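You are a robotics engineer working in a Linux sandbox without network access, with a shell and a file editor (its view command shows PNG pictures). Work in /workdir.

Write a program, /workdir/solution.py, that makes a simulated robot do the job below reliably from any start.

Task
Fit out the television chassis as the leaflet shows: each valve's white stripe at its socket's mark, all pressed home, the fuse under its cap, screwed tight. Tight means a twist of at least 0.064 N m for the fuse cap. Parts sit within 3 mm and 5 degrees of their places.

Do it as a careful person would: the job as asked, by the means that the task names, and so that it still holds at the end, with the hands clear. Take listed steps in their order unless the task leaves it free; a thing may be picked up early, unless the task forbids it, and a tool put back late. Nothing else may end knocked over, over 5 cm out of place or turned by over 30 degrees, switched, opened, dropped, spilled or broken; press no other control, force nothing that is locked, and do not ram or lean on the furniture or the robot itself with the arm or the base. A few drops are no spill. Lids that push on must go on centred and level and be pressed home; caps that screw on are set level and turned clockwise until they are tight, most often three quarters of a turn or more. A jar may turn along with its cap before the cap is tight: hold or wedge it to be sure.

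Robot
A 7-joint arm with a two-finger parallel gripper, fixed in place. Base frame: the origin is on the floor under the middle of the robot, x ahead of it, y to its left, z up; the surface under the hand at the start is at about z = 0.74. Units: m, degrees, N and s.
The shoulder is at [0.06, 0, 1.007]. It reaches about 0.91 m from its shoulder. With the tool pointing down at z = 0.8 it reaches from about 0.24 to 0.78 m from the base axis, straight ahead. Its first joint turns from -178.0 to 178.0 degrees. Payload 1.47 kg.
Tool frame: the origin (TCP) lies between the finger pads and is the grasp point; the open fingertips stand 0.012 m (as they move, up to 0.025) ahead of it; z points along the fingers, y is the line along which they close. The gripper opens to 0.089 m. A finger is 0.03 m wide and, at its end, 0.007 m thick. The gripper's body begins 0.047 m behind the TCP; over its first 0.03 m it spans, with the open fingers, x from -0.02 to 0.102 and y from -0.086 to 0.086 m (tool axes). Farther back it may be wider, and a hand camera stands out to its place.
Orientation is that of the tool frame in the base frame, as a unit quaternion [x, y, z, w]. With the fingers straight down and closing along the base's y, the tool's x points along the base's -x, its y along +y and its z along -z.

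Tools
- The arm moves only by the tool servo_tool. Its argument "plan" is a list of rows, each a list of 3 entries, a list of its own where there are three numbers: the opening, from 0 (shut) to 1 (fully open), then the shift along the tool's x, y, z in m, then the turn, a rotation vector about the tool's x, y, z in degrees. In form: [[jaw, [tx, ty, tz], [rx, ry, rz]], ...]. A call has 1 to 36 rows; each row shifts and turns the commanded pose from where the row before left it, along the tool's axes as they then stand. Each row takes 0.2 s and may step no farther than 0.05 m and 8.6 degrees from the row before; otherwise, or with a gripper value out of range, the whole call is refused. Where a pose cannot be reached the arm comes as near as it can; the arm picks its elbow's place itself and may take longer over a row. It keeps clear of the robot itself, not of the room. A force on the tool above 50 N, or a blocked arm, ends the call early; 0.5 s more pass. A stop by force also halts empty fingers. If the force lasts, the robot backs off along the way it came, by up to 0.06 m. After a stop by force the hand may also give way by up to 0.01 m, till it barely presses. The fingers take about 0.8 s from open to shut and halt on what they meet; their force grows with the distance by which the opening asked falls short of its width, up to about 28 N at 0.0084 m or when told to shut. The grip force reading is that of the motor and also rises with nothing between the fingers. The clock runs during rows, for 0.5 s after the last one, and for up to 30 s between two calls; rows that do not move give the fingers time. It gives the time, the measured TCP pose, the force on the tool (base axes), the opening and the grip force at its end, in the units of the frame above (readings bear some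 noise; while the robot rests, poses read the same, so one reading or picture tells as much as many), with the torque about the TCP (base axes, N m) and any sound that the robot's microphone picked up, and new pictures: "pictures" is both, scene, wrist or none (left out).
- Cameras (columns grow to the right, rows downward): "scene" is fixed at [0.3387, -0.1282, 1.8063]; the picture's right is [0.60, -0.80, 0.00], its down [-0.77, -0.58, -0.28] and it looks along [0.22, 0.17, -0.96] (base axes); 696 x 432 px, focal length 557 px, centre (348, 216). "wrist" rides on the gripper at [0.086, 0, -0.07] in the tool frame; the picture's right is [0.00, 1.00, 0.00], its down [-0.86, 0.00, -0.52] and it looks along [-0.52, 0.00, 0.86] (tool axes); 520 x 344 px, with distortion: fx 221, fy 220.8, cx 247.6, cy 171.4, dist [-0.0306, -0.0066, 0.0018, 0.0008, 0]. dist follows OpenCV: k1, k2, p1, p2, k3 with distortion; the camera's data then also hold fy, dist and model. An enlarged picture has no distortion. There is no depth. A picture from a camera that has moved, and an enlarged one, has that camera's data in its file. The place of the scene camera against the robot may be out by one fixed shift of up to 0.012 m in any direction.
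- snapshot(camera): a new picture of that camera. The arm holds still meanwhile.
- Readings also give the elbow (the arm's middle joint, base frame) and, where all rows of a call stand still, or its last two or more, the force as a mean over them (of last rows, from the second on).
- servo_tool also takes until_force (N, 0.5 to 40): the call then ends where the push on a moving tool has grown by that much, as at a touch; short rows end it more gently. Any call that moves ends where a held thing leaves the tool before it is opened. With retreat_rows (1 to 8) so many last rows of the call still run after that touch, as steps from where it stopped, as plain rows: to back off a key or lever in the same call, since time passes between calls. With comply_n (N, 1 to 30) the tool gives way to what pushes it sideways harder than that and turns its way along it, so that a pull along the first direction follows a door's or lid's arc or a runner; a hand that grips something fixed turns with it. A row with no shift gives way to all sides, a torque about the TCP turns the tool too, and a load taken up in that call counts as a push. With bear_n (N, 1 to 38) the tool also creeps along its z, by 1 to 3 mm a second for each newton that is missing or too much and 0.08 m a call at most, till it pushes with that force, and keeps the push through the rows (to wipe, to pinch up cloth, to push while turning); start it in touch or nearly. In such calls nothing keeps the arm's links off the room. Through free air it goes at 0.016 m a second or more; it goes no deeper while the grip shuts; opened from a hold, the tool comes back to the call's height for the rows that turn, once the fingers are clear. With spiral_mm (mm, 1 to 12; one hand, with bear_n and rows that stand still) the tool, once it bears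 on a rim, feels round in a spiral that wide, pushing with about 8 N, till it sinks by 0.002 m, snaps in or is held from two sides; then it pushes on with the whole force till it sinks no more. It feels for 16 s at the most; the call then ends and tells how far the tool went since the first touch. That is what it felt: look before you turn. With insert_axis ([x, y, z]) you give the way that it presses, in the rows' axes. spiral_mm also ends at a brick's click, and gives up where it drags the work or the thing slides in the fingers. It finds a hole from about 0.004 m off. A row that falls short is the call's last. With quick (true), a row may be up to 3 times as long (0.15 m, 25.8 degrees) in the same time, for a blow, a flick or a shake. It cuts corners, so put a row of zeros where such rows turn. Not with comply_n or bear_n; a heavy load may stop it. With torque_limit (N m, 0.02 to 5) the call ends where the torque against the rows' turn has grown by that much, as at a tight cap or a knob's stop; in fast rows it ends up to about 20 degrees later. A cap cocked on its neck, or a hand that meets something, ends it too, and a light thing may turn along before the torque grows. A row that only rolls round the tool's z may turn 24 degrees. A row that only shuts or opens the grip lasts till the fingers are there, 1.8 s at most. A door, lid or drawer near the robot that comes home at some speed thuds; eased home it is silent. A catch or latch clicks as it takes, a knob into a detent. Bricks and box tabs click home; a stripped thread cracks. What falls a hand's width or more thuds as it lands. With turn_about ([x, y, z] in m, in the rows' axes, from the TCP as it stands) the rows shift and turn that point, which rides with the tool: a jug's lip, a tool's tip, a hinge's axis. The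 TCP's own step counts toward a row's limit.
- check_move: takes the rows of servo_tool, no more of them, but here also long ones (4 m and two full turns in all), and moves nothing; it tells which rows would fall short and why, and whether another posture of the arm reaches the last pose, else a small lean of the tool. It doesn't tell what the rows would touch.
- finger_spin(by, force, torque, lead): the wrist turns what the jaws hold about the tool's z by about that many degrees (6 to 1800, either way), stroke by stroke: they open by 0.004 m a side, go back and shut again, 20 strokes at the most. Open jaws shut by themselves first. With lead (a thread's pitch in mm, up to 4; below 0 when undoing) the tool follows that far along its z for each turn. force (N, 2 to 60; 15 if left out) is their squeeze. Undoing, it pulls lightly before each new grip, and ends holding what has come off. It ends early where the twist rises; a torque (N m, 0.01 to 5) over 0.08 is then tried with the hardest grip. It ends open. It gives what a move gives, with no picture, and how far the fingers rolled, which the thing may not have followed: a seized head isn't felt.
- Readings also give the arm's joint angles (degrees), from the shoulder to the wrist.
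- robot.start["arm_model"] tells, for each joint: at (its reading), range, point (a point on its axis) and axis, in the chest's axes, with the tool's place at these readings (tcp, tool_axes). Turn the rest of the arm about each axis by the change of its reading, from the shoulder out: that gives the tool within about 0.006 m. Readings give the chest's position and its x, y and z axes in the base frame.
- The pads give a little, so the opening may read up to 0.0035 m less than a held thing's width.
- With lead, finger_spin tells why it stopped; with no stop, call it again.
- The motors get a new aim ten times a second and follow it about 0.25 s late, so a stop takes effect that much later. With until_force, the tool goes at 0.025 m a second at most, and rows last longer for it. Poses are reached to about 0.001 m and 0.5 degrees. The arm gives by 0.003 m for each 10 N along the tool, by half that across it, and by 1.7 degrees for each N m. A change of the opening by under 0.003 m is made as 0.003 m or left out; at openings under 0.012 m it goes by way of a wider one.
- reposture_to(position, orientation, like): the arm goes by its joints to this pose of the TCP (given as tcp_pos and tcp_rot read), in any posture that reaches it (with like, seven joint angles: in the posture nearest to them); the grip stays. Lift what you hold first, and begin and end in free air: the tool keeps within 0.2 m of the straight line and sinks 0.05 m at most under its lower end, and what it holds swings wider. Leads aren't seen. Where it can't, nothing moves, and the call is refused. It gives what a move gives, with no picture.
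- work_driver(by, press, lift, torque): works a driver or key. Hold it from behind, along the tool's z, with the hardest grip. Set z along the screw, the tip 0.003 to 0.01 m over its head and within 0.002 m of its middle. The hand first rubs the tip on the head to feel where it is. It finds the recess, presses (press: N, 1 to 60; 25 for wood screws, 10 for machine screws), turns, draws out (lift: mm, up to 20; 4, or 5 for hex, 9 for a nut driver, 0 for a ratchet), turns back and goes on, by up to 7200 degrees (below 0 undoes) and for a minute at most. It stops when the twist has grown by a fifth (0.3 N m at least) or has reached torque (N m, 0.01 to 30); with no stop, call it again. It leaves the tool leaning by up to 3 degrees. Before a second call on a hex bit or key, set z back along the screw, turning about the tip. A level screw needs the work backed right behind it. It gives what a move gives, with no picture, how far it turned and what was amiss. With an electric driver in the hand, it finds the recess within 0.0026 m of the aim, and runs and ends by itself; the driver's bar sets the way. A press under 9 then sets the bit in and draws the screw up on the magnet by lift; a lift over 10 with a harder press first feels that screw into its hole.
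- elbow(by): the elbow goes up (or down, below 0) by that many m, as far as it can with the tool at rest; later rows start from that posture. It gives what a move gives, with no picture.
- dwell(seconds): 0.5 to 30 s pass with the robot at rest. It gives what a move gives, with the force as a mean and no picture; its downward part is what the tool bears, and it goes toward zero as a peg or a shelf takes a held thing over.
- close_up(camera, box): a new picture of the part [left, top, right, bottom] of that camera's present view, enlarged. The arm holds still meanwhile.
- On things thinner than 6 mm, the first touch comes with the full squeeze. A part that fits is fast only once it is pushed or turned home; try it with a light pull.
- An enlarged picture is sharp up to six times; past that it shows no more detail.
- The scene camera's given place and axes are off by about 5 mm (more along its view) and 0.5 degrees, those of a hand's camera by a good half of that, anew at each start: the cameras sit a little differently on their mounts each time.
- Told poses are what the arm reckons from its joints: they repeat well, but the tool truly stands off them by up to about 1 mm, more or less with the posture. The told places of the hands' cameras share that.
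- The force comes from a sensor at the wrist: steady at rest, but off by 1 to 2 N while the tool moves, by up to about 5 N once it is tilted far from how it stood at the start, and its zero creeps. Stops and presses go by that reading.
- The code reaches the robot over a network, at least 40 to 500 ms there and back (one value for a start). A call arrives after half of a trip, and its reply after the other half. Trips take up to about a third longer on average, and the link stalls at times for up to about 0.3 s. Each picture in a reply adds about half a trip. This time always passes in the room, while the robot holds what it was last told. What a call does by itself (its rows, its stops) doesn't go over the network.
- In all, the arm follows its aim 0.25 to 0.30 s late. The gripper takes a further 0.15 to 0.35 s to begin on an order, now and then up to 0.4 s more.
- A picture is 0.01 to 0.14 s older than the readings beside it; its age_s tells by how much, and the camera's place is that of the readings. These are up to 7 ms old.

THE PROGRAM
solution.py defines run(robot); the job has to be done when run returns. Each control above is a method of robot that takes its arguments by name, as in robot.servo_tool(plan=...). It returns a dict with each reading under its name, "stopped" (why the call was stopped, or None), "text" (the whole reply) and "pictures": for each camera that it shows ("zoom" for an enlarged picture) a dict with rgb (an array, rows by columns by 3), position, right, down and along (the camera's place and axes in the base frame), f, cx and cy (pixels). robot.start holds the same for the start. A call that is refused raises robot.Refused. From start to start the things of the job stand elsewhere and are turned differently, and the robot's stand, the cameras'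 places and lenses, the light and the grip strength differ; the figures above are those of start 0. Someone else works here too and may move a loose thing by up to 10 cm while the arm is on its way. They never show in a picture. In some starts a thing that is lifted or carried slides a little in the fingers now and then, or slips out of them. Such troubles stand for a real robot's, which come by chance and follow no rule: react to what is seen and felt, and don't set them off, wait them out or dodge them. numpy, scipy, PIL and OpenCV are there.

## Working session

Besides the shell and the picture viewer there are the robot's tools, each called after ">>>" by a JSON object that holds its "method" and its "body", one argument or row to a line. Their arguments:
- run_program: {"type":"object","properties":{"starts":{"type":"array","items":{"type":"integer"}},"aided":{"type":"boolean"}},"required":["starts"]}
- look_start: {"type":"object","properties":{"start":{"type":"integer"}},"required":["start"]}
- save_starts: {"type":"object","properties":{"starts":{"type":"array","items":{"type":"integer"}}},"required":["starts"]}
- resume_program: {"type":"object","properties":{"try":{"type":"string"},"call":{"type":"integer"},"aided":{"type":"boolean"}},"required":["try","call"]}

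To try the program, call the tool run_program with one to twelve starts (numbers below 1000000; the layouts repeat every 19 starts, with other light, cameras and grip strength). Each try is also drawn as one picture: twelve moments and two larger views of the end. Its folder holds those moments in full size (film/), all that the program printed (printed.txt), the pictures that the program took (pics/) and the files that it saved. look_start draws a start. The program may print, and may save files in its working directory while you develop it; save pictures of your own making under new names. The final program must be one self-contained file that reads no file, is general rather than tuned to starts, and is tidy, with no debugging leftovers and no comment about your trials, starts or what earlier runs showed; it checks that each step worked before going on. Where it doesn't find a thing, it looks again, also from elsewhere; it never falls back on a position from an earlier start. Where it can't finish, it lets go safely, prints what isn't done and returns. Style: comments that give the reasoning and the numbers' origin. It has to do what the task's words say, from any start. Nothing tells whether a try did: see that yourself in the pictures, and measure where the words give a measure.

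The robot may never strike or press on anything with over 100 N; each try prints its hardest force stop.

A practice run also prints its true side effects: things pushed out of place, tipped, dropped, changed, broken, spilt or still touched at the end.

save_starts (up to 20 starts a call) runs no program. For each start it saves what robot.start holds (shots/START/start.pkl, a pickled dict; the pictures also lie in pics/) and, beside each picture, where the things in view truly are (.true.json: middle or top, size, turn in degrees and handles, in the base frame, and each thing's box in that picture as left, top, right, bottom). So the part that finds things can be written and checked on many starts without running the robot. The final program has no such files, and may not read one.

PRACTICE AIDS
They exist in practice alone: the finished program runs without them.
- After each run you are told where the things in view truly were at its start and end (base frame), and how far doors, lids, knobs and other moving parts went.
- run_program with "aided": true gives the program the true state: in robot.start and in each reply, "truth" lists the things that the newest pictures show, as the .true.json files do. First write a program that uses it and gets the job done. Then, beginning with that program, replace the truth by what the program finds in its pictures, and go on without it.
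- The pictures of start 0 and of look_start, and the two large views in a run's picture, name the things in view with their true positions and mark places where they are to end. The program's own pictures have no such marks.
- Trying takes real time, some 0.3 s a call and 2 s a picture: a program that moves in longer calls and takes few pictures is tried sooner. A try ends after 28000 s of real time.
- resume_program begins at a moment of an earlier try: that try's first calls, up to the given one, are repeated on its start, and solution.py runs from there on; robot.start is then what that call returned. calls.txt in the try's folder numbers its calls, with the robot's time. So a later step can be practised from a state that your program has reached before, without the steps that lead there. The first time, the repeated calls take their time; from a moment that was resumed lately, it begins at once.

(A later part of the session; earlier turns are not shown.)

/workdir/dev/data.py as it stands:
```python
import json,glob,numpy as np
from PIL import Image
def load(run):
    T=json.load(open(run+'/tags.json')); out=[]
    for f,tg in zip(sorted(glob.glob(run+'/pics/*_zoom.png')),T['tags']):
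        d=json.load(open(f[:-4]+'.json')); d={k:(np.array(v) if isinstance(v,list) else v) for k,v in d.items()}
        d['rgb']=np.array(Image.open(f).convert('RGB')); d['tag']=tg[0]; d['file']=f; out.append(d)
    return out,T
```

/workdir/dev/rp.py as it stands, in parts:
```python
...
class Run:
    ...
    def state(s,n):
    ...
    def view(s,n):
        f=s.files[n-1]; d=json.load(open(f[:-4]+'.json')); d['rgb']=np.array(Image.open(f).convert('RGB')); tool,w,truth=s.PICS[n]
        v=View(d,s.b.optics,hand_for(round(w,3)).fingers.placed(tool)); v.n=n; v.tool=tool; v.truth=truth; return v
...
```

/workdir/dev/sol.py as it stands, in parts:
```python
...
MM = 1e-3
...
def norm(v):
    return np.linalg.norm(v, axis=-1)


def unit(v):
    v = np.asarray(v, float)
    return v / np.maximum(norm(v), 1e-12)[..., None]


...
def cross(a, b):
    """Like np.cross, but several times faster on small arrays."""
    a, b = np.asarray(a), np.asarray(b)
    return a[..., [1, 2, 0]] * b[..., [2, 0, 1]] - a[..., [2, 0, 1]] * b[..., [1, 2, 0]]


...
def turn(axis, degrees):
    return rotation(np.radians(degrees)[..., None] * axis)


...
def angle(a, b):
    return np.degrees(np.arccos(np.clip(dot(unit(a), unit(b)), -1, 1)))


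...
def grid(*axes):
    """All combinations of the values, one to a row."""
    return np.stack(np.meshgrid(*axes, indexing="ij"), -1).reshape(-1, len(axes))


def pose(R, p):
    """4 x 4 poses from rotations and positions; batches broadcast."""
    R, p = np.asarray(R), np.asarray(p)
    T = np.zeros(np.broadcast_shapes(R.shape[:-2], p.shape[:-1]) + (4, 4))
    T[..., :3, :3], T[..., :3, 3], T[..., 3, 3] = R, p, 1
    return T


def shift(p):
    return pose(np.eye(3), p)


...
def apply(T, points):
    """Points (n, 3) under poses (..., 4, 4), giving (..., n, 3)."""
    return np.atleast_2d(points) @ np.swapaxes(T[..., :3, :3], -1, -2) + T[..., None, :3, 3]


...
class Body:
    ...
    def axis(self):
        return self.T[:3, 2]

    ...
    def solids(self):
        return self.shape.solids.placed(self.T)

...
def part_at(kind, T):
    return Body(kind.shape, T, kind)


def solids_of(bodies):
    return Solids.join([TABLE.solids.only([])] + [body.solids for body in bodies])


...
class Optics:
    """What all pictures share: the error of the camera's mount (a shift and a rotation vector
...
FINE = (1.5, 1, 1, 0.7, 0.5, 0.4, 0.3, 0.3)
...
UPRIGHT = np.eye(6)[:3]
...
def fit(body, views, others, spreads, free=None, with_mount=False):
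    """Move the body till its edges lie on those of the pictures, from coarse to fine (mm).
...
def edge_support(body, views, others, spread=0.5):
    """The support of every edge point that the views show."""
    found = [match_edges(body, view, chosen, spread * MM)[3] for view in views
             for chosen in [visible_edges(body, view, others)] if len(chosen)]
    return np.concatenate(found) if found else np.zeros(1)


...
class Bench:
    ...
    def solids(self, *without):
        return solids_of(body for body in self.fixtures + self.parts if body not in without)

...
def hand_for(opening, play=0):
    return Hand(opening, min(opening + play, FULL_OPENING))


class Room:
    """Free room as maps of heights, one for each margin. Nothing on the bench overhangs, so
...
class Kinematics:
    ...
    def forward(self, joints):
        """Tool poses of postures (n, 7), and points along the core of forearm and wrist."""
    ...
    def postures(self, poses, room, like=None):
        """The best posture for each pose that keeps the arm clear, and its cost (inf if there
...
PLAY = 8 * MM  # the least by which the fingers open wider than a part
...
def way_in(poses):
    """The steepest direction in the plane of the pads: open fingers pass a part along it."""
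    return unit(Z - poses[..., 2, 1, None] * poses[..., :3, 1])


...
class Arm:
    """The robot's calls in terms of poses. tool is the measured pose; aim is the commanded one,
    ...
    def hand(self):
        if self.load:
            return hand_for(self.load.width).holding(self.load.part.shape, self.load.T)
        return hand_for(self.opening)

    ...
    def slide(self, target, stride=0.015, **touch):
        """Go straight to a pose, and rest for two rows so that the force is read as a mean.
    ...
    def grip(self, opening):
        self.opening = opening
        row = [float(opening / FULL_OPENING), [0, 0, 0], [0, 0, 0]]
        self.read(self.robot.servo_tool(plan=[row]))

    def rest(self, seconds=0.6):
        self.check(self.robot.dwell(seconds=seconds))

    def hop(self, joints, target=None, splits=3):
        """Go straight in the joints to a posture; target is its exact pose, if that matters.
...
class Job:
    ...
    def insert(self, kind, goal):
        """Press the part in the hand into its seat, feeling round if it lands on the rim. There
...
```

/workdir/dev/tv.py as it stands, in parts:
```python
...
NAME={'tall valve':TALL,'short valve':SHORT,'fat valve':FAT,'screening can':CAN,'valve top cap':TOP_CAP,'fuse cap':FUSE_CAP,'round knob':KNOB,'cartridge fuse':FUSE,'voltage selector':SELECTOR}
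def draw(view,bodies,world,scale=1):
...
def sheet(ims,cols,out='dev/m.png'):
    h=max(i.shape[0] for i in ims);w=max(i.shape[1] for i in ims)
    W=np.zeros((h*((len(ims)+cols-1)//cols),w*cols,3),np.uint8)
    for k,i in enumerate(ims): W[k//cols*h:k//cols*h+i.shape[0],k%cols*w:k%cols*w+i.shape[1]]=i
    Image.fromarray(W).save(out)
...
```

```bash
cd /workdir; awk '$1>=1318 && $1<=1850' runs/019_start3/log.txt | cut -c1-200 | grep -v ' press 1[0-9].*off' | head -40; cat dev/tv.py | sed -n 1,40p | cut -c1-200
```

```text
1319 2059 1541  263  picked s163 w 38.2 corr [-0.5  0.3  0. ]
1322 2065 1545  264  slid s164 False screening can(563.0,-0.8,912.2|t0 a0 r0.00) T[ 1.  -1.2 -2.2] t0 y-15.0
1323 2065 1546  265  chassis s165 [ 0.4 -0.   0. ] [565.   78.6 784.9] 0.07
1325 2069 1548  266  slid s166 False screening can(563.2,-0.3,835.8|t0 a0 r0.00) T[ 1.8 -1.7 -1.8] t0 y-15.0
1346 2089 1564  266    ! servo_tool snap None [1.7, 0.8, 15.5]
1357 2109 1580  269  chassis s168 [-0.4  0.2  0. ] [564.6  78.7 784.9] 0.04
1357 2109 1580  269  seat s167 0.4 -0.9 0.5 0.0 screening can(562.9,-0.1,820.9|t1 a3 r0.50) T[ 0.1 -0.9  0.1] t0 y-15.0
1364 2124 1591  272  recognise s169 3 screening can(707.0,21.7,766.5|t90 a46 r0.81) => screening can(705.6,21.6,766.5|t90 a46 r0.82) T[1.4 0.4 0.5] t90 y-39.0
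1368 2124 1591  272 plan s170 screening can(705.6,21.6,766.5|t90 a46 r0.82) -> table None t90 [ 359.6 -253.   758.6] w38 cost 4.05 pitch 90 tilt 5/0 roll 5 [  0  49   0  73   4  60 -47] [-39  12   0 1
1374 2142 1599  273  picked s171 w 38.2 corr [0.2 0.1 0. ]
1378 2150 1605  274  slid s172 False screening can(390.7,-271.4,782.3|t90 a-30 r0.00) T[ 0.3 -0.6 -0.3] t90 y64.0
1380 2152 1607  275  slid s173 False screening can(390.8,-271.5,765.5|t90 a-30 r0.00) T[ 0.2 -0.5 -0.5] t90 y65.0
1383 2158 1612  275  press 6.0:0 3.8:-0 2.8:0 2.1:0 0.5:2 lat 0.3 off [ 0.1 -0.7]
1389 2174 1624  278  recognise s174 3 screening can(391.2,-271.2,758.6|t90 a-30 r0.82) => screening can(390.6,-273.9,758.5|t90 a-30 r0.73) T[ 0.4 -0.1  1.5] t90 y-120.0
1390 2174 1624  278 plan s175 screening can(390.6,-273.9,758.5|t90 a-30 r0.73) -> table None t0 [ 361.2 -301.2  739.9] w38 cost 2.64 pitch 60 tilt 30/60 roll 0 [-37  31   0 105  -3  72  -5] [-28  52  
1394 2188 1631  279  picked s176 w 38.5 corr [-2.   1.4  0. ]
1399 2195 1635  280  slid s177 False screening can(361.3,-301.6,797.3|t0 a4 r0.00) T[ 0.7 -0.4  2.7] t0 y4.0
1400 2197 1637  281  slid s178 False screening can(361.1,-301.6,779.7|t0 a4 r0.00) T[ 0.9 -0.4  2.3] t0 y4.0
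1403 2204 1643  281  press 2.4:0 1.3:0 -0.6:0 -1.6:0 -2.0:3 -1.5:0 lat 0.8 off [ 0.3 -0.5]
1409 2220 1656  284  recognise s179 3 screening can(361.2,-301.2,776.4|t0 a3 r0.73) => screening can(361.8,-301.0,776.4|t0 a7 r0.48) T[ 0.2 -0.  -0.4] t0 y3.0
1409 2220 1656  284 plan s180 screening can(361.8,-301.0,776.4|t0 a7 r0.48) -> chassis 2 t0 [562.6  67.7 785.4] w38 cost 0.88 pitch 0 tilt 0/0 roll 0 [-44   8   0 137   0  33  -6] [  7  15   0 118   0
1413 2232 1663  285  picked s181 w 38.9 corr [-0.6  0.4  0. ]
1416 2238 1667  286  slid s182 False screening can(562.6,67.8,912.5|t0 a45 r0.00) T[2.4 0.2 0.5] t0 y41.0
1417 2238 1668  287  chassis s183 [ 0.1 -0.1  0. ] [564.7  78.6 784.9] 0.07
1419 2242 1670  288  slid s184 False screening can(562.4,67.2,836.6|t0 a45 r0.00) T[ 1.6 -0.2  0.4] t0 y41.0
1438 2265 1688  288    ! servo_tool snap None [2.4, -0.2, 16.3]
1450 2289 1706  291  chassis s186 [ 0. -0.  0.] [564.7  78.6 784.9] 0.03
1450 2289 1706  291  seat s185 0.2 -0.5 0.4 0.0 screening can(562.8,67.5,821.4|t0 a-7 r0.48) T[ 0.2 -0.5 -0.4] t0 y41.0
1455 2301 1715  294  recognise s187 3 screening can(577.9,-305.2,764.0|t99 a-42 r0.71) => screening can(577.5,-306.4,763.8|t99 a-40 r0.73) T[ 0.5 -0.6  0.2] t98 y-90.0
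1455 2301 1715  294 plan s188 screening can(577.5,-306.4,763.8|t99 a-40 r0.73) -> table None t0 [ 331.2 -331.2  739.9] w38 cost 3.40 pitch 75 tilt 24/75 roll 5 [-33  62   0  49   7  90   4] [-35  74  
1460 2315 1723  295  picked s189 w 38.2 corr [-0.4  0.3  0. ]
1465 2325 1728  296  slid s190 True screening can(331.0,-331.9,788.7|t0 a-17 r0.00) T[ 4.  -1.1  3.3] t0 y-15.0
1466 2326 1730  297  slid s191 False screening can(330.6,-331.4,780.1|t0 a-17 r0.00) T[ 3.4 -1.6  3.9] t0 y-15.0
1470 2335 1737  297  press 2.8:0 0.8:-0 -0.9:-0 -1.8:0 -3.2:0 -3.3:5 -3.3:1 lat 0.9 off [ 0.5 -0.7]
1476 2352 1750  300  recognise s192 3 screening can(331.2,-331.2,776.4|t0 a-17 r0.73) => screening can(335.2,-332.6,776.4|t0 a-10 r0.52) T[ 0.8 -0.4 -0.4] t0 y-14.0
1477 2352 1750  300 plan s193 screening can(335.2,-332.6,776.4|t0 a-10 r0.52) -> chassis 3 t0 [562.7 135.6 785.4] w38 cost 0.88 pitch 0 tilt 0/0 roll 0 [-50   9   0 136   0  34   4] [ 15  18   0 114  
1480 2365 1757  301  picked s194 w 38.9 corr [-0.4  0.5  0. ]
1484 2371 1762  302  slid s195 False screening can(562.2,135.3,912.1|t0 a45 r0.00) T[ 1.8 -0.3 -0.1] t0 y40.0
1484 2371 1763  303  chassis s196 [0.3 0.1 0. ] [565.   78.8 784.9] 0.16
1486 2376 1765  304  slid s197 False screening can(562.6,135.5,836.3|t0 a45 r0.00) T[ 1.4 -0.5 -0.3] t0 y40.0
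import sys,time,glob,pickle; sys.path.insert(0,'dev')
from sol import *
from data import load
from PIL import Image
np.set_printoptions(suppress=True,linewidth=170,precision=2)
NAME={'tall valve':TALL,'short valve':SHORT,'fat valve':FAT,'screening can':CAN,'valve top cap':TOP_CAP,'fuse cap':FUSE_CAP,'round knob':KNOB,'cartridge fuse':FUSE,'voltage selector':SELECTOR}
def draw(view,bodies,world,scale=1):
    im=cv2.resize((255*(view.rgb/255.)**.75).astype(np.uint8),None,fx=scale,fy=scale,interpolation=cv2.INTER_CUBIC)
    for b in bodies:
        ch=visible_edges(b,view,solids_of([x for x in world if x is not b]))
        if not len(ch): continue
        P,N,o,w=match_edges(b,view,ch,.5*MM)
        for uv,ww in zip(view.project(P),w):
            cv2.circle(im,tuple(np.round(((uv+.5)*scale-.5)*16).astype(int).tolist()),12,(int(255*(1-ww)),int(255*ww),60),-1,cv2.LINE_AA,4)
    return im
def sheet(ims,cols,out='dev/m.png'):
    h=max(i.shape[0] for i in ims);w=max(i.shape[1] for i in ims)
    W=np.zeros((h*((len(ims)+cols-1)//cols),w*cols,3),np.uint8)
    for k,i in enumerate(ims): W[k//cols*h:k//cols*h+i.shape[0],k%cols*w:k%cols*w+i.shape[1]]=i
    Image.fromarray(W).save(out)
def setup(run,v=True):
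    P,T=load(run); b=Bench(); t=time.time()
    V=lambda tag:[View(p,b.optics,solids_of([])) for p in P if p['tag']==tag]
    Tc=b.spot_chassis(V('high')[0],(.766,.786,.806))
    b.chassis=Body(CHASSIS,Tc); t1=time.time()-t; cal=V('cal'); cal=cal+[v for v in V('survey') if v.shows(apply(Tc,grid((-.06,.06),(-.12,0,.06),[0]))).sum()>=2]; s=b.calibrate(cal)
    e,o=pickle.load(open(run+'/cal.pkl','rb'))
    if v: print(run[5:],'spot',Tc[:3,3]*1e3-[566,78,786]-T['o']@np.eye(3)*1e3,'%.1f'%azimuth(Tc[:3,0]),'fit',b.chassis.T[:3,3]*1e3-[566,78,786]-o*1e3,'%.2f'%azimuth(b.chassis.T[:3,0]),'sup %.2f'%s,'mo
    return b,V,T,cal
RUNS=sorted(glob.glob('runs/00[78]*'))
if __name__=='__main__':
    for run in RUNS: b,V,T,cal=setup(run)
    sheet([draw(v,[b.chassis],b.solids(),1.5) for v in cal[:4]],2)
```

```bash
cd /workdir; cat > dev/t51.py <<'EOF'
# the last look before a pick
import sys; sys.path.insert(0,'dev')
from rp import *
from collections import defaultdict
S=defaultdict(list)
for run in sys.argv[1:]:
    R=Run(run); out=[]
    for n,st in enumerate(R.S):
        if st['tag']!='pick': continue
        b,part=R.state(n)
        if st['pics']+1>len(R.files): continue
        v=R.view(st['pics']+1); others=b.solids(part)
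        seen=fit(part_at(part.kind,part.T),[v],others,FINE,UPRIGHT[:2]); e=edge_support(seen,[v],others)
        c=[x for x in v.truth if NAME.get(x['name']) is part.kind]
        if not c: continue
        t=(np.array(min(c,key=lambda x:norm(part.middle-x['centre']))['centre'])-part.middle)*1e3
        y=unit(v.tool[:3,1]*[1,1,0]); x=cross(y,Z); d=(seen.middle-part.middle)*1e3
        S[(part.kind.name,abs(part.axis[2])>.99)].append([t@x,(t-d)@x,t@y,(t-d)@y,e.mean()])
for k,a in sorted(S.items()):
    a=np.array(a); print(k,len(a),'x before/after rms',np.sqrt((a[:,:2]**2).mean(0)),'max',abs(a[:,:2]).max(0),'y',np.sqrt((a[:,2:4]**2).mean(0)),'sup min %.2f'%a[:,4].min())
EOF
python3 dev/t51.py 019_3 019_10 019_11 019_13 019_15; awk '$2>=1318 && $2<=1760' runs/019_start3/log.txt | cut -c1-200 | head -24 | cut -c6-
```

```text
('fat valve', np.False_) 7 x before/after rms [0.75 0.61] max [1.22 1.23] y [0.56 0.43] sup min 0.55
('fat valve', np.True_) 7 x before/after rms [0.68 0.88] max [1.   1.36] y [0.57 0.63] sup min 0.64
('fuse', np.True_) 5 x before/after rms [0.73 0.63] max [1.49 0.92] y [0.63 0.61] sup min 0.72
('fuse cap', np.True_) 3 x before/after rms [0.53 0.85] max [0.61 1.12] y [0.7  0.72] sup min 0.73
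('knob', np.False_) 2 x before/after rms [0.31 0.66] max [0.43 0.93] y [1.35 1.23] sup min 0.81
('knob', np.True_) 8 x before/after rms [0.66 0.71] max [1.23 1.04] y [0.53 0.53] sup min 0.80
('screening can', np.False_) 20 x before/after rms [0.75 1.46] max [1.73 2.84] y [0.75 0.73] sup min 0.56
('screening can', np.True_) 20 x before/after rms [0.5  0.88] max [1.09 1.65] y [0.72 0.7 ] sup min 0.68
('short valve', np.False_) 19 x before/after rms [0.9  2.02] max [1.61 3.3 ] y [0.79 0.87] sup min 0.59
('short valve', np.True_) 21 x before/after rms [0.69 0.72] max [1.68 1.85] y [0.56 0.56] sup min 0.72
('tall valve', np.False_) 5 x before/after rms [0.88 1.71] max [1.27 2.95] y [0.78 0.58] sup min 0.53
('tall valve', np.True_) 11 x before/after rms [0.94 0.78] max [1.78 1.65] y [0.74 0.75] sup min 0.68
('top cap', np.False_) 1 x before/after rms [0.3  0.59] max [0.3  0.59] y [1.04 0.65] sup min 0.83
('top cap', np.True_) 5 x before/after rms [0.78 1.1 ] max [1.53 2.03] y [0.26 0.37] sup min 0.69
('voltage selector', np.False_) 12 x before/after rms [1.   0.92] max [1.79 2.2 ] y [0.64 0.6 ] sup min 0.70
1318  979  207 TROUBLE s116 the short valve is not where it was 
1331  990  210  recognise s117 3 short valve(333.7,330.6,754.3|t90 a60 r0.73) => short valve(333.6,330.4,754.3|t90 a60 r0.74) T[ 0.4 -0.4 -0.3] t92 y-20.0
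1331  990  210 plan s118 short valve(333.6,330.4,754.3|t90 a60 r0.74) -> rack None t0 [495.1 310.7 761.9] w28 cost 3.83 pitch 75 tilt 15/75 roll 0 [ 51  22   0 121  -2  51  -6] [ 58  73   0  51 -
1345  997  211  picked s119 w 28.4 corr [-1.2 -1.8  0. ]
1345  998  211    REFUSED reposture_to it found no way there; nothing moved
1353 1003  212  slid s120 True short valve(498.0,302.4,819.2|t0 a-82 r0.00) T[-2.   7.6  1.8] t5 y116.0
1355 1004  212    ! servo_tool None stopped in row 4: the force on the tool changed by as much as was asked; the commanded pose now lies on the row's line, as far along as the tool got [-0.2, -0.
1355 1004  212    approach off [ 0.8 -1.6  4.8] [ 0.  -0.2 -0.1]
1356 1006  213  slid s121 False short valve(495.8,308.9,795.5|t0 a-82 r0.00) T[-1.8  8.1  1.5] t5 y116.0
1356 1006  213 TROUBLE s122 the short valve does not come down freely 
1378 1020  213  press 9.9:-0 8.9:-0 7.9:-0 6.4:-0 4.8:-0 3.8:-0 2.2:-0 1.3:2 lat 0.4 off [0.7 0.3]
1392 1032  216  recognise s123 3 short valve(333.5,328.6,747.5|t90 a60 r0.74) => short valve(333.7,329.7,755.2|t93 a60 r0.76) T[ 0.3  0.3 -1.2] t92 y-20.0
1392 1032  216 plan s124 short valve(333.7,329.7,755.2|t93 a60 r0.76) -> rack None t0 [495.1 310.7 761.9] w28 cost 4.40 pitch 30 tilt 64/30 roll 10 [ 51  71   0  48  -2 123 166] [34 54  0 62  2 9
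1408 1041  217  picked s125 w 28.8 corr [0.1 0.4 0. ]
1415 1045  218  slid s126 False short valve(495.9,310.6,819.6|t0 a-172 r0.00) T[-0.9 -0.6 -0.6] t1 y31.0
1417 1047  219  slid s127 False short valve(495.6,310.5,787.6|t0 a-172 r0.00) T[-1.6 -0.5 -0.6] t1 y31.0
1424 1052  219  press 3.1:0 1.2:0 0.6:1 0.6:5 1.6:0 lat 1.3 off [ 1.1 -0.3]
1446 1069  222  recognise s128 3 short valve(495.1,310.7,783.4|t0 a-172 r0.76) => short valve(493.8,310.1,783.4|t0 a-12 r0.62) T[ 0.2 -0.1 -0.4] t0 y31.0
1449 1072  223  stripe yaw 30.7 T[ 0.2 -0.1 -0.4] t0 y31.0
1449 1072  223 plan s129 short valve(493.8,310.1,783.4|t0 a121 r0.62) -> chassis 3 t0 [563.7 136.  796.9] w28 cost 0.55 pitch 0 tilt 0/0 roll 0 [ 35  24   0 113   0  42 -55] [ 15  18   0 114   0 
1462 1079  224  picked s130 w 28.8 corr [ 0.2 -0.1  0. ]
1469 1084  225  slid s131 False short valve(563.3,136.2,858.5|t0 a0 r0.00) T[-0.3 -0.2 -2.5] t0 y-79.0
1469 1085  226  chassis s132 [0.5 0.1 0. ] [566.1  79.1 784.9] 0.10
1472 1087  227  slid s133 False short valve(564.1,135.8,833.5|t0 a-0 r0.00) T[-0.1  0.2 -2.5] t0 y-79.0
```

```bash
cd /workdir; cat > dev/t52.py <<'EOF'
# in-hand looks: truth against expectation, and what the fits say
import sys; sys.path.insert(0,'dev')
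from rp import *
ims=[]
for run in sys.argv[1:]:
    R=Run(run)
    for n,st in enumerate(R.S):
        if st['tag']=='pick': b,part=R.state(n); lifted=part.T@st['grip']
        if st['tag']!='slid': continue
        b,part=R.state(n); v=R.view(st['pics']+1); views=[v]; nothing=solids_of([]); axes=v.tool[:3,:3]
        c=[x for x in v.truth if NAME.get(x['name']) is part.kind]
        if not c: continue
        x=min(c,key=lambda x:norm(part.middle-x['centre'])); t=(np.array(x['centre'])-part.middle)*1e3@axes
        sup=lambda p: edge_support(p,views,nothing).mean()
        ups=way_in(v.tool),axes@(way_in(lifted)@lifted[:3,:3])
        seen=max((fit(part_at(part.kind,shift(-s*MM*up)@part.T),views,nothing,FINE,[np.r_[up,0,0,0]]) for up in ups for s in (0,3,6,9)),key=sup)
        bp=np.r_[np.c_[axes.T[::2],np.zeros((2,3))],[np.r_[0,0,0,axes[:,1]]]]
        f3=fit(part_at(seen.kind,seen.T),views,nothing,FINE,bp); f0=fit(part_at(seen.kind,part.T),views,nothing,FINE,bp)
        d=(seen.middle-part.middle)*1e3@axes
        if norm(t)>2.8 or norm(d)>2.8 or sup(f3)<.45:
            print(run,n,v.n,part.kind.name[:9],'true',t.round(1),'dtilt %.0f'%(x['tilt']-angle(part.axis,Z)),'1dof',d.round(1),'sup %.2f %.2f | 3dof %.2f %.2f'%(sup(part),sup(seen),sup(f3),sup(f0)),((f0.middle-part.middle)*1e3@axes).round(1),len(edge_support(part,views,nothing)))
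            if norm(d)>3 and sup(seen)>sup(part)+.08: ims+=[cv2.resize(draw(v,[p],[]),(420,280)) for p in (part,seen)]
if ims: sheet(ims[:12],4)
EOF
python3 dev/t52.py 019_3 019_10 019_11 019_13 019_15
```

```text
019_3 34 103 tall valv true [-0.8 -0.1  0.2] dtilt -0 1dof [ 0.   0.  -2.8] sup 0.44 0.60 | 3dof 0.68 0.69 [-2.7  0.   0.2] 71
019_3 47 119 fat valve true [-0.2  0.1  3.4] dtilt 1 1dof [1.6 0.  2.7] sup 0.19 0.69 | 3dof 0.68 0.71 [0.6 0.  2.4] 51
019_3 52 128 fat valve true [ 1.3 -0.4  5.9] dtilt 1 1dof [0.  0.  5.7] sup 0.21 0.42 | 3dof 0.50 0.41 [-0.9 -0.   5.9] 76
019_3 82 165 short val true [0.2 0.4 2.9] dtilt -0 1dof [0.  0.  2.2] sup 0.52 0.64 | 3dof 0.68 0.67 [-1.9 -0.   3.8] 56
019_3 84 167 short val true [0.2 0.1 3.3] dtilt -0 1dof [-0.  -0.   2.5] sup 0.50 0.57 | 3dof 0.58 0.58 [-3.3 -0.   4.6] 56
019_3 103 192 short val true [-0.8  0.4 -0.1] dtilt -0 1dof [-0.  0. -4.] sup 0.45 0.68 | 3dof 0.80 0.80 [-2.5  0.  -1. ] 61
019_3 105 194 short val true [-1.1  0.2  3.5] dtilt -0 1dof [ 0.  -0.   0.4] sup 0.64 0.66 | 3dof 0.73 0.72 [-3.1 -0.   3.2] 61
019_3 111 202 short val true [ 2.4  0.1 -0.7] dtilt 2 1dof [0. 0. 3.] sup 0.48 0.54 | 3dof 0.63 0.60 [-0.2 -0.   1. ] 68
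019_3 120 212 short val true [ 1.7 -0.  -0.3] dtilt 5 1dof [ 2.1 -0.   7.8] sup 0.48 0.59 | 3dof 0.63 0.66 [-0.6 -0.   1.9] 59
019_3 121 213 short val true [-0.7 -0.3 -8.4] dtilt 5 1dof [0.1 0.  0.4] sup 0.53 0.58 | 3dof 0.71 0.68 [ 1.8  0.  -0.5] 61
019_3 146 242 screening true [-3.8 -0.3  0.6] dtilt 2 1dof [-5.7  0.   3.3] sup 0.30 0.65 | 3dof 0.77 0.77 [-5.2  0.   0.9] 60
019_3 147 243 screening true [ 1.9  0.5 -2.5] dtilt 2 1dof [ 0.2  0.  -0.1] sup 0.64 0.65 | 3dof 0.78 0.78 [ 0.7  0.  -2.6] 60
019_3 166 266 screening true [ 2.5 -0.   1.8] dtilt -0 1dof [-0.   0.   1.2] sup 0.43 0.60 | 3dof 0.68 0.68 [0.3 0.  1.6] 106
019_3 177 280 screening true [ 1.9 -0.4 -2. ] dtilt -0 1dof [0.4 0.  0.8] sup 0.56 0.76 | 3dof 0.78 0.78 [ 0.5 -0.   0. ] 86
019_3 190 296 screening true [-5.8 -0.  -2.7] dtilt -0 1dof [-7.9  0.   2.2] sup 0.19 0.52 | 3dof 0.75 0.37 [ 1.4 -0.  -3.7] 108
019_3 191 297 screening true [ 2.8 -0.6 -4.6] dtilt -0 1dof [-0.1 -0.  -0.3] sup 0.51 0.52 | 3dof 0.80 0.80 [ 1.7 -0.  -3.6] 112
019_3 235 354 knob true [ 1.2 -0.1 -2.6] dtilt 1 1dof [ 0.  -0.  -3.3] sup 0.29 0.78 | 3dof 0.83 0.84 [-0.2  0.  -3. ] 81
019_3 243 364 knob true [ 0.9 -0.2 -3.2] dtilt 0 1dof [ 0.   0.  -2.8] sup 0.29 0.75 | 3dof 0.75 0.75 [ 0.4  0.  -3.1] 79
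019_3 245 366 knob true [ 0.7  0.1 -3.8] dtilt 0 1dof [ 0.   0.  -2.7] sup 0.29 0.77 | 3dof 0.77 0.77 [ 0.4  0.  -3.1] 79
019_10 70 148 short val true [-2.   0.2 -0.1] dtilt -0 1dof [-0.   0.  -2.2] sup 0.34 0.42 | 3dof 0.43 0.45 [-2.7  0.   0.9] 63
019_10 180 282 voltage s true [ 1.4  0.6 -0.1] dtilt -0 1dof [-3.6  0.   1.5] sup 0.31 0.70 | 3dof 0.76 0.77 [-3.3 -0.   1.3] 46
019_10 181 283 voltage s true [ 4.6  0.2 -1.4] dtilt -0 1dof [ 0.2 -0.  -0.1] sup 0.71 0.71 | 3dof 0.83 0.83 [ 1.1 -0.  -0.9] 50
019_11 97 183 short val true [-0.7 -1.3  2.1] dtilt 2 1dof [-0.   0.   2.8] sup 0.47 0.65 | 3dof 0.76 0.76 [-2.6  0.   4.2] 56
019_11 99 185 short val true [-0.4 -0.9  3.1] dtilt 2 1dof [-0.   0.   3.2] sup 0.47 0.66 | 3dof 0.66 0.66 [-2.3  0.   4.4] 56
019_11 120 211 screening true [ 0.3  0.3 -2.8] dtilt -0 1dof [-0.3 -0.   0.2] sup 0.52 0.53 | 3dof 0.68 0.68 [-1.4  0.   4.9] 77
019_11 132 226 screening true [-1.7 -1.2 -2.3] dtilt -0 1dof [-1.3 -0.  -1.3] sup 0.52 0.79 | 3dof 0.80 0.80 [-1.4 -0.  -1.2] 60
019_11 150 248 screening true [ 1.1  0.6 -3.5] dtilt -0 1dof [0.3 0.  0.6] sup 0.56 0.67 | 3dof 0.70 0.70 [-0.4  0.   2.4] 77
019_11 151 249 screening true [ 1.7  0.8 -2.9] dtilt -0 1dof [0.3 0.  0.6] sup 0.55 0.61 | 3dof 0.70 0.70 [-0.8  0.   3.6] 77
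019_11 181 286 voltage s true [-0.9  1.  -0.8] dtilt -0 1dof [-2.6 -0.   1.1] sup 0.41 0.91 | 3dof 0.92 0.92 [-2.3  0.   0.8] 47
019_11 183 288 voltage s true [-1.9  0.8 -0.8] dtilt -0 1dof [-3.7  0.   1.5] sup 0.34 0.80 | 3dof 0.86 0.86 [-3.5  0.   1.4] 47
019_11 184 289 voltage s true [ 3.   0.3 -1.8] dtilt -0 1dof [ 1.1  0.  -0.4] sup 0.79 0.86 | 3dof 0.90 0.90 [ 0.9 -0.  -0.3] 47
019_13 36 108 tall valv true [ 1.3 -0.3  1.5] dtilt 2 1dof [ 2.1 -0.   4. ] sup 0.29 0.64 | 3dof 0.69 0.69 [1.2 0.  1.7] 41
019_13 178 285 voltage s true [ 0.1 -0.2  0.3] dtilt -0 1dof [-2.8 -0.   1.2] sup 0.23 0.73 | 3dof 0.72 0.72 [-2.5  0.   0.9] 46
019_13 180 287 voltage s true [ 2.5 -0.5 -1.6] dtilt -0 1dof [-0.1 -0.  -0.2] sup 0.73 0.75 | 3dof 0.75 0.75 [ 0.8 -0.  -0.9] 46
019_15 87 170 short val true [ 3.2 -0.3 -1. ] dtilt 2 1dof [ 2.2  0.  -0.6] sup 0.48 0.60 | 3dof 0.63 0.65 [-1.5  0.   4.2] 59
019_15 166 267 voltage s true [-0.3  0.7 -0.5] dtilt -0 1dof [-2.8  0.   1.2] sup 0.25 0.78 | 3dof 0.80 0.80 [-3.4  0.   1.8] 47
019_15 168 269 voltage s true [ 3.1  0.8 -1.9] dtilt -0 1dof [-0.2  0.   0.1] sup 0.78 0.81 | 3dof 0.84 0.84 [-0.5 -0.   0.4] 47
```

```bash
cd /workdir; grep -h -A3 'plan.*voltage selector\|met something' runs/019_start1[0135]/log.txt | grep -v 'slid\|^--\|recognise' | cut -c6-250; cat > /tmp/t.py <<'EOF'
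import sys; sys.path.insert(0,'dev')
from rp import *
for run,n in (('019_10',173),('019_15',161)):
    R=Run(run); b,part=R.state(n); tool=part.T@R.st['grip']; h=hand_for(.028,PLAY); P=apply(tool,h.points)
    for g in range(3):
        k=np.flatnonzero(h.grades==g); i=k[P[k,2].argmin()]; print(g,h.points[i]*1e3,(P[i,2]-b.table.T[2,3])*1e3)
    j=R.S[n+1]['joints']; print(j,(R.kin.forward(j[None])[1][0,:,2]-b.table.T[2,3])*1e3, (R.S[n+1]['tool']-tool)[:3,3]*1e3,(R.PICS[R.st['pics']+1][0]-tool)[:3,3]*1e3)
EOF
python3 /tmp/t.py
```

```text
2002 1306  268 plan s167 voltage selector(589.2,-291.3,754.9|t90 a162 r0.61) -> table None t90 [ 363.3 -276.6  746.9] w28 cost 7.76 pitch 90 tilt 0/0 roll 0 [-28  38   0  95   0  46 -10] [ -43   11    0  140    0   28 -133] 3.5s
2018 1313  269  picked s168 w 28.4 corr [-1.4  1.   0. ]
2052 1338  274 plan s172 voltage selector(364.0,-280.3,746.9|t90 a-89 r0.65) -> chassis 0 t0 [502.   35.4 795.9] w28 cost 5.46 pitch 15 tilt 75/15 roll 0 [ -62   67    0   64   29  117 -157] [  3  19   0 113   1  61   3] 1.6s
2064 1344  275    ! servo_tool None stopped in row 3: the force on the tool changed by as much as was asked; the commanded pose now lies on the row's line, as far along as the tool got [0.8, -1.6, 0.5]
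2064 1344  275    approach off [-0.3 -0.6  9.4] [-0.2  0.1 -0. ]
2064 1344  275 TROUBLE s174 the fingers met something on the way to the voltage selector 
2080 1356  278 plan s176 voltage selector(363.9,-280.1,746.9|t90 a-89 r0.65) -> chassis 0 t0 [502.   35.4 795.9] w28 cost 7.32 pitch 23 tilt 68/23 roll 0 [ -60   58    0   77   27  107 -159] [   2   -1    0  155  -18    2 -159] 3.9s
2098 1364  279  picked s177 w 28.0 corr [0.2 1.1 0. ]
2105 1369  281  chassis s179 [ 0.8 -0.1  0. ] [568.6 -22.  784.9] -0.16
1916 1392  278 plan s174 voltage selector(661.7,-200.8,753.5|t90 a-85 r0.60) -> table None t90 [ 356.9 -303.1  745.5] w28 cost 7.43 pitch 90 tilt 0/0 roll 0 [-18  45   0  83   0  51  66] [-44  13   0 137   0  29 -44] 5.9s
1935 1400  279  picked s175 w 28.0 corr [-0.1  1.1  0. ]
1967 1425  284 plan s179 voltage selector(363.0,-303.8,745.5|t90 a-0 r0.74) -> chassis 0 t0 [500.3 134.2 794.5] w28 cost 5.45 pitch 23 tilt 68/23 roll 0 [-27  62   0  69 -27 110 158] [  14    2    0  149  -40    8 -125] 1.7s
1978 1431  285    ! servo_tool None stopped in row 4: the force on the tool changed by as much as was asked; the commanded pose now lies on the row's line, as far along as the tool got [-1.0, -1.9, -1.8]
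1978 1431  285    approach off [0.6 0.3 1.8] [-0.1  0.2  0.1]
1983 1434  285  picked s180 w 28.0 corr [-1.2 -0.3  0. ]
1807 1351  277 plan s171 voltage selector(690.2,-311.3,749.1|t65 a50 r0.77) -> table None t90 [ 326.7 -331.6  747.4] w28 cost 9.28 pitch 82 tilt 18/7 roll 1 [-32  57   0  64  21  56 -93] [-48  14   0 132  -9  37 -41] 5.6s
1825 1358  278  picked s172 w 28.2 corr [-0.3 -0.4  0. ]
1855 1383  283 plan s176 voltage selector(332.4,-331.7,747.4|t90 a-0 r0.73) -> chassis 0 t0 [499.9 135.5 796.4] w28 cost 5.44 pitch 23 tilt 68/23 roll 0 [-31  59   0  75 -30 106 157] [  14    1    0  149  -40    8 -126] 1.7s
1870 1391  284  picked s177 w 28.2 corr [0.2 0.  0. ]
1871 1393  284    REFUSED reposture_to it found no way there; nothing moved
1787 1242  255 plan s155 voltage selector(542.3,-358.5,754.3|t90 a-142 r0.68) -> table None t90 [ 332.2 -307.   746.3] w30 cost 7.79 pitch 90 tilt 0/0 roll 0 [-36  38   0  94   0  46  15] [-48  11   0 140   0  28 -48] 4.8s
1803 1249  256  picked s156 w 30.0 corr [0.  0.9 0. ]
1835 1274  261 plan s160 voltage selector(332.2,-312.2,746.3|t90 a-90 r0.69) -> chassis 0 t0 [501.   35.3 795.3] w28 cost 5.46 pitch 15 tilt 75/15 roll 0 [ -66   71    0   57   26  121 -158] [  3  19   0 114   1  61   3] 1.6s
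1847 1280  262    ! servo_tool None stopped in row 3: the force on the tool changed by as much as was asked; the commanded pose now lies on the row's line, as far along as the tool got [-0.4, -0.6, -0.1]
1847 1280  262    approach off [ 0.6 -0.4  8.9] [-0.   0.2  0.1]
1847 1280  262 TROUBLE s162 the fingers met something on the way to the voltage selector 
1864 1293  265 plan s164 voltage selector(332.2,-312.4,746.3|t90 a-90 r0.68) -> chassis 0 t0 [501.   35.3 795.3] w28 cost 7.35 pitch 23 tilt 68/23 roll 0 [ -64   61    0   71   24  110 -160] [   2   -1    0  156  -18    2 -160] 4.0s
1882 1301  266  picked s165 w 27.9 corr [-0.3  0.8  0. ]
1889 1307  268  chassis s167 [ 0.3 -0.8  0. ] [567.2 -22.5 784.3] -0.17
0 [-16.   -26.    24.77] 1.5451867793747631
1 [-16.   -38.   -13.23] 11.380310493270485
2 [-38. -53. -77.] 6.63541665229328
[ -63.5   66.1    2.5   66.2   27.9  116.9 -156.7] [149.74 180.24 220.77 243.65 299.43] [-0.53  0.91  9.38] [-0.23  0.01 34.98]
0 [-16.    26.    24.77] 1.5451867793718765
1 [-16.    38.   -13.23] 11.380310493264712
2 [-38.  53. -77.] 6.635416652283954
[ -66.6   69.9    0.6   59.    26.6  121.6 -158.3] [150.2  178.77 216.56 237.99 290.06] [-0.11  0.37  8.93] [-0.21 -0.53 35.03]
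```

```bash
cd /workdir; cat > dev/touch.py <<'EOF'
def run(robot):
    np.set_printoptions(suppress=True, precision=1, linewidth=160)
    arm = Arm(robot, Optics()); kin = arm.kinematics
    room = Room([], 0.74, grid((-0.1, 0.9), (-0.8, 0.8), [0]))
    arm.grip(0.046); hand = hand_for(0.046)
    for head, tilt, roll in [(90,0,0),(90,45,0),(90,60,0),(90,68,0),(90,75,0),(90,82,0),(90,90,0),(90,75,15),(90,60,30),(90,30,30),(90,75,-15),(90,-30,0),(90,-45,0)]:
        R = turn(Z, head) @ turn(Y, 180 - tilt) @ turn(Z, 180) @ turn(Z, roll)
        low = (hand.points @ R.T)[:, 2]
        T = pose(R, np.array([0.36, -0.2, 0.74 - low.min()]))
        up = shift(0.12 * Z) @ T
        j, c = kin.postures(up[None], room, arm.joints)
        if c[0] == np.inf: print(head, tilt, roll, 'no posture'); continue
        arm.hop(j[0], up); arm.rest(); arm.slide(shift(0.022 * Z) @ T); arm.rest()
        r = robot.dwell(seconds=0.5); f0, t0 = np.array(r['mean force']), np.array(r['ft_torque'])
        for k in range(30):
            arm.slide(shift(-1.5 * MM * Z) @ arm.aim)
            if arm.force[2] - f0[2] > 6: break
        r = robot.dwell(seconds=0.5); f, t = np.array(r['mean force']) - f0, np.array(r['ft_torque']) - t0
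        at = np.array([-t[1], t[0], 0]) / f[2]; h = arm.tool[2, 3] - 0.74
        print(tilt, roll, 'height over model %.1f' % ((arm.tool[2, 3] - T[2, 3]) * 1e3), 'contact', (at - h * Z) @ arm.tool[:3, :3] * 1e3, 'model', hand.points[low.argmin()] * 1e3, f)
        arm.slide(up)
EOF
cat dev/sol.py dev/touch.py > solution.py
```

```text
(no output)
```

>>> {"method": "run_program", "body": {
  "starts": [0]
}}

```text
start 0: the program ran to its end; ended at 406 s after 278 calls; force stops 0; side effects: none; picture: runs/020_start0/film.png
truly, at the start (base frame, m): short valve middle [0.496, 0.31, 0.783], turned -90.0 degrees; short valve middle [0.574, 0.433, 0.762], turned -145.0 degrees; short valve middle [0.624, 0.31, 0.783], turned -30.0 degrees; short valve middle [0.393, 0.407, 0.754], turned -1.0 degrees; tall valve middle [0.575, 0.258, 0.789], turned -75.0 degrees; tall valve middle [0.624, 0.38, 0.794], turned -90.0 degrees; fat valve middle [0.668, 0.47, 0.761], turned -174.0 degrees; screening can middle [0.535, -0.203, 0.767], turned 125.0 degrees; screening can middle [0.639, -0.215, 0.767], turned 175.0 degrees; screening can middle [0.707, -0.056, 0.767], turned 168.0 degrees; screening can middle [0.706, 0.113, 0.767], turned 164.0 degrees; valve top cap middle [0.742, -0.185, 0.749], turned 81.0 degrees; round knob middle [0.594, -0.153, 0.757], turned 156.0 degrees; round knob middle [0.538, -0.286, 0.757], turned -55.0 degrees; voltage selector middle [0.725, -0.304, 0.751], turned 88.0 degrees; fuse cap middle [0.481, -0.246, 0.759], turned 72.0 degrees
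truly, at the end (base frame, m): short valve middle [0.496, 0.31, 0.783], turned -90.0 degrees; short valve middle [0.574, 0.433, 0.762], turned -145.0 degrees; short valve middle [0.624, 0.31, 0.783], turned -30.0 degrees; short valve middle [0.393, 0.407, 0.754], turned -1.0 degrees; tall valve middle [0.575, 0.258, 0.789], turned -75.0 degrees; tall valve middle [0.624, 0.38, 0.794], turned -90.0 degrees; fat valve middle [0.668, 0.47, 0.761], turned -174.0 degrees; screening can middle [0.535, -0.203, 0.767], turned 125.0 degrees; screening can middle [0.639, -0.215, 0.767], turned 175.0 degrees; screening can middle [0.707, -0.056, 0.767], turned 168.0 degrees; screening can middle [0.706, 0.113, 0.767], turned 164.0 degrees; valve top cap middle [0.742, -0.185, 0.749], turned 81.0 degrees; round knob middle [0.594, -0.153, 0.757], turned 156.0 degrees; round knob middle [0.538, -0.286, 0.757], turned -55.0 degrees; voltage selector middle [0.725, -0.304, 0.751], turned 88.0 degrees; fuse cap middle [0.481, -0.246, 0.759], turned 72.0 degrees
0 0 height over model 0.3 contact [ 3.2 -8.5 23.5] model [-16.   23.   23.2] [-2.1  0.7  9.4]
45 0 height over model -0.5 contact [-10.7  -5.1  27.8] model [-16.  -31.   23.2] [-2.5  2.  11.5]
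60 0 height over model -0.6 contact [-14.5   1.1  24.8] model [-16.  -31.   23.2] [-1.6  0.5  9. ]
68 0 height over model -0.7 contact [-17.6   8.   17.4] model [-16.  -31.   23.2] [-1.9 -0.4  6.2]
75 0 height over model 9.1 contact [-51.6  -8.9 -69.5] model [-16.  -31.   23.2] [-1.6  1.9  6.6]
82 0 height over model 5.9 contact [-53.   -8.  -68.3] model [ -56.9  -11.4 -150. ] [-3.   3.7  9.5]
90 0 height over model -3.0 contact [-55.    6.  -72.1] model [ -56.9  -11.4 -180. ] [-1.6  1.6  7. ]
75 15 height over model 4.0 contact [-55.3   5.7 -72.3] model [-38.  53. -77.] [-1.2  2.   6.4]
60 30 height over model -3.0 contact [-11.2  39.7  17.3] model [-16.   31.   23.2] [ 2.2 -0.5  6.9]
30 30 height over model -2.8 contact [-5.2 35.3 24.5] model [-16.   31.   23.2] [2.6 0.7 7.1]
90 75 -15 no posture
-30 0 height over model -0.1 contact [ 19.  -13.1  21.4] model [16.  23.  23.2] [-2.5  1.1  8.4]
-45 0 height over model -3.9 contact [14.7  4.9 23.8] model [106. -16. -62.] [-1.4  0.3  6.1]
```

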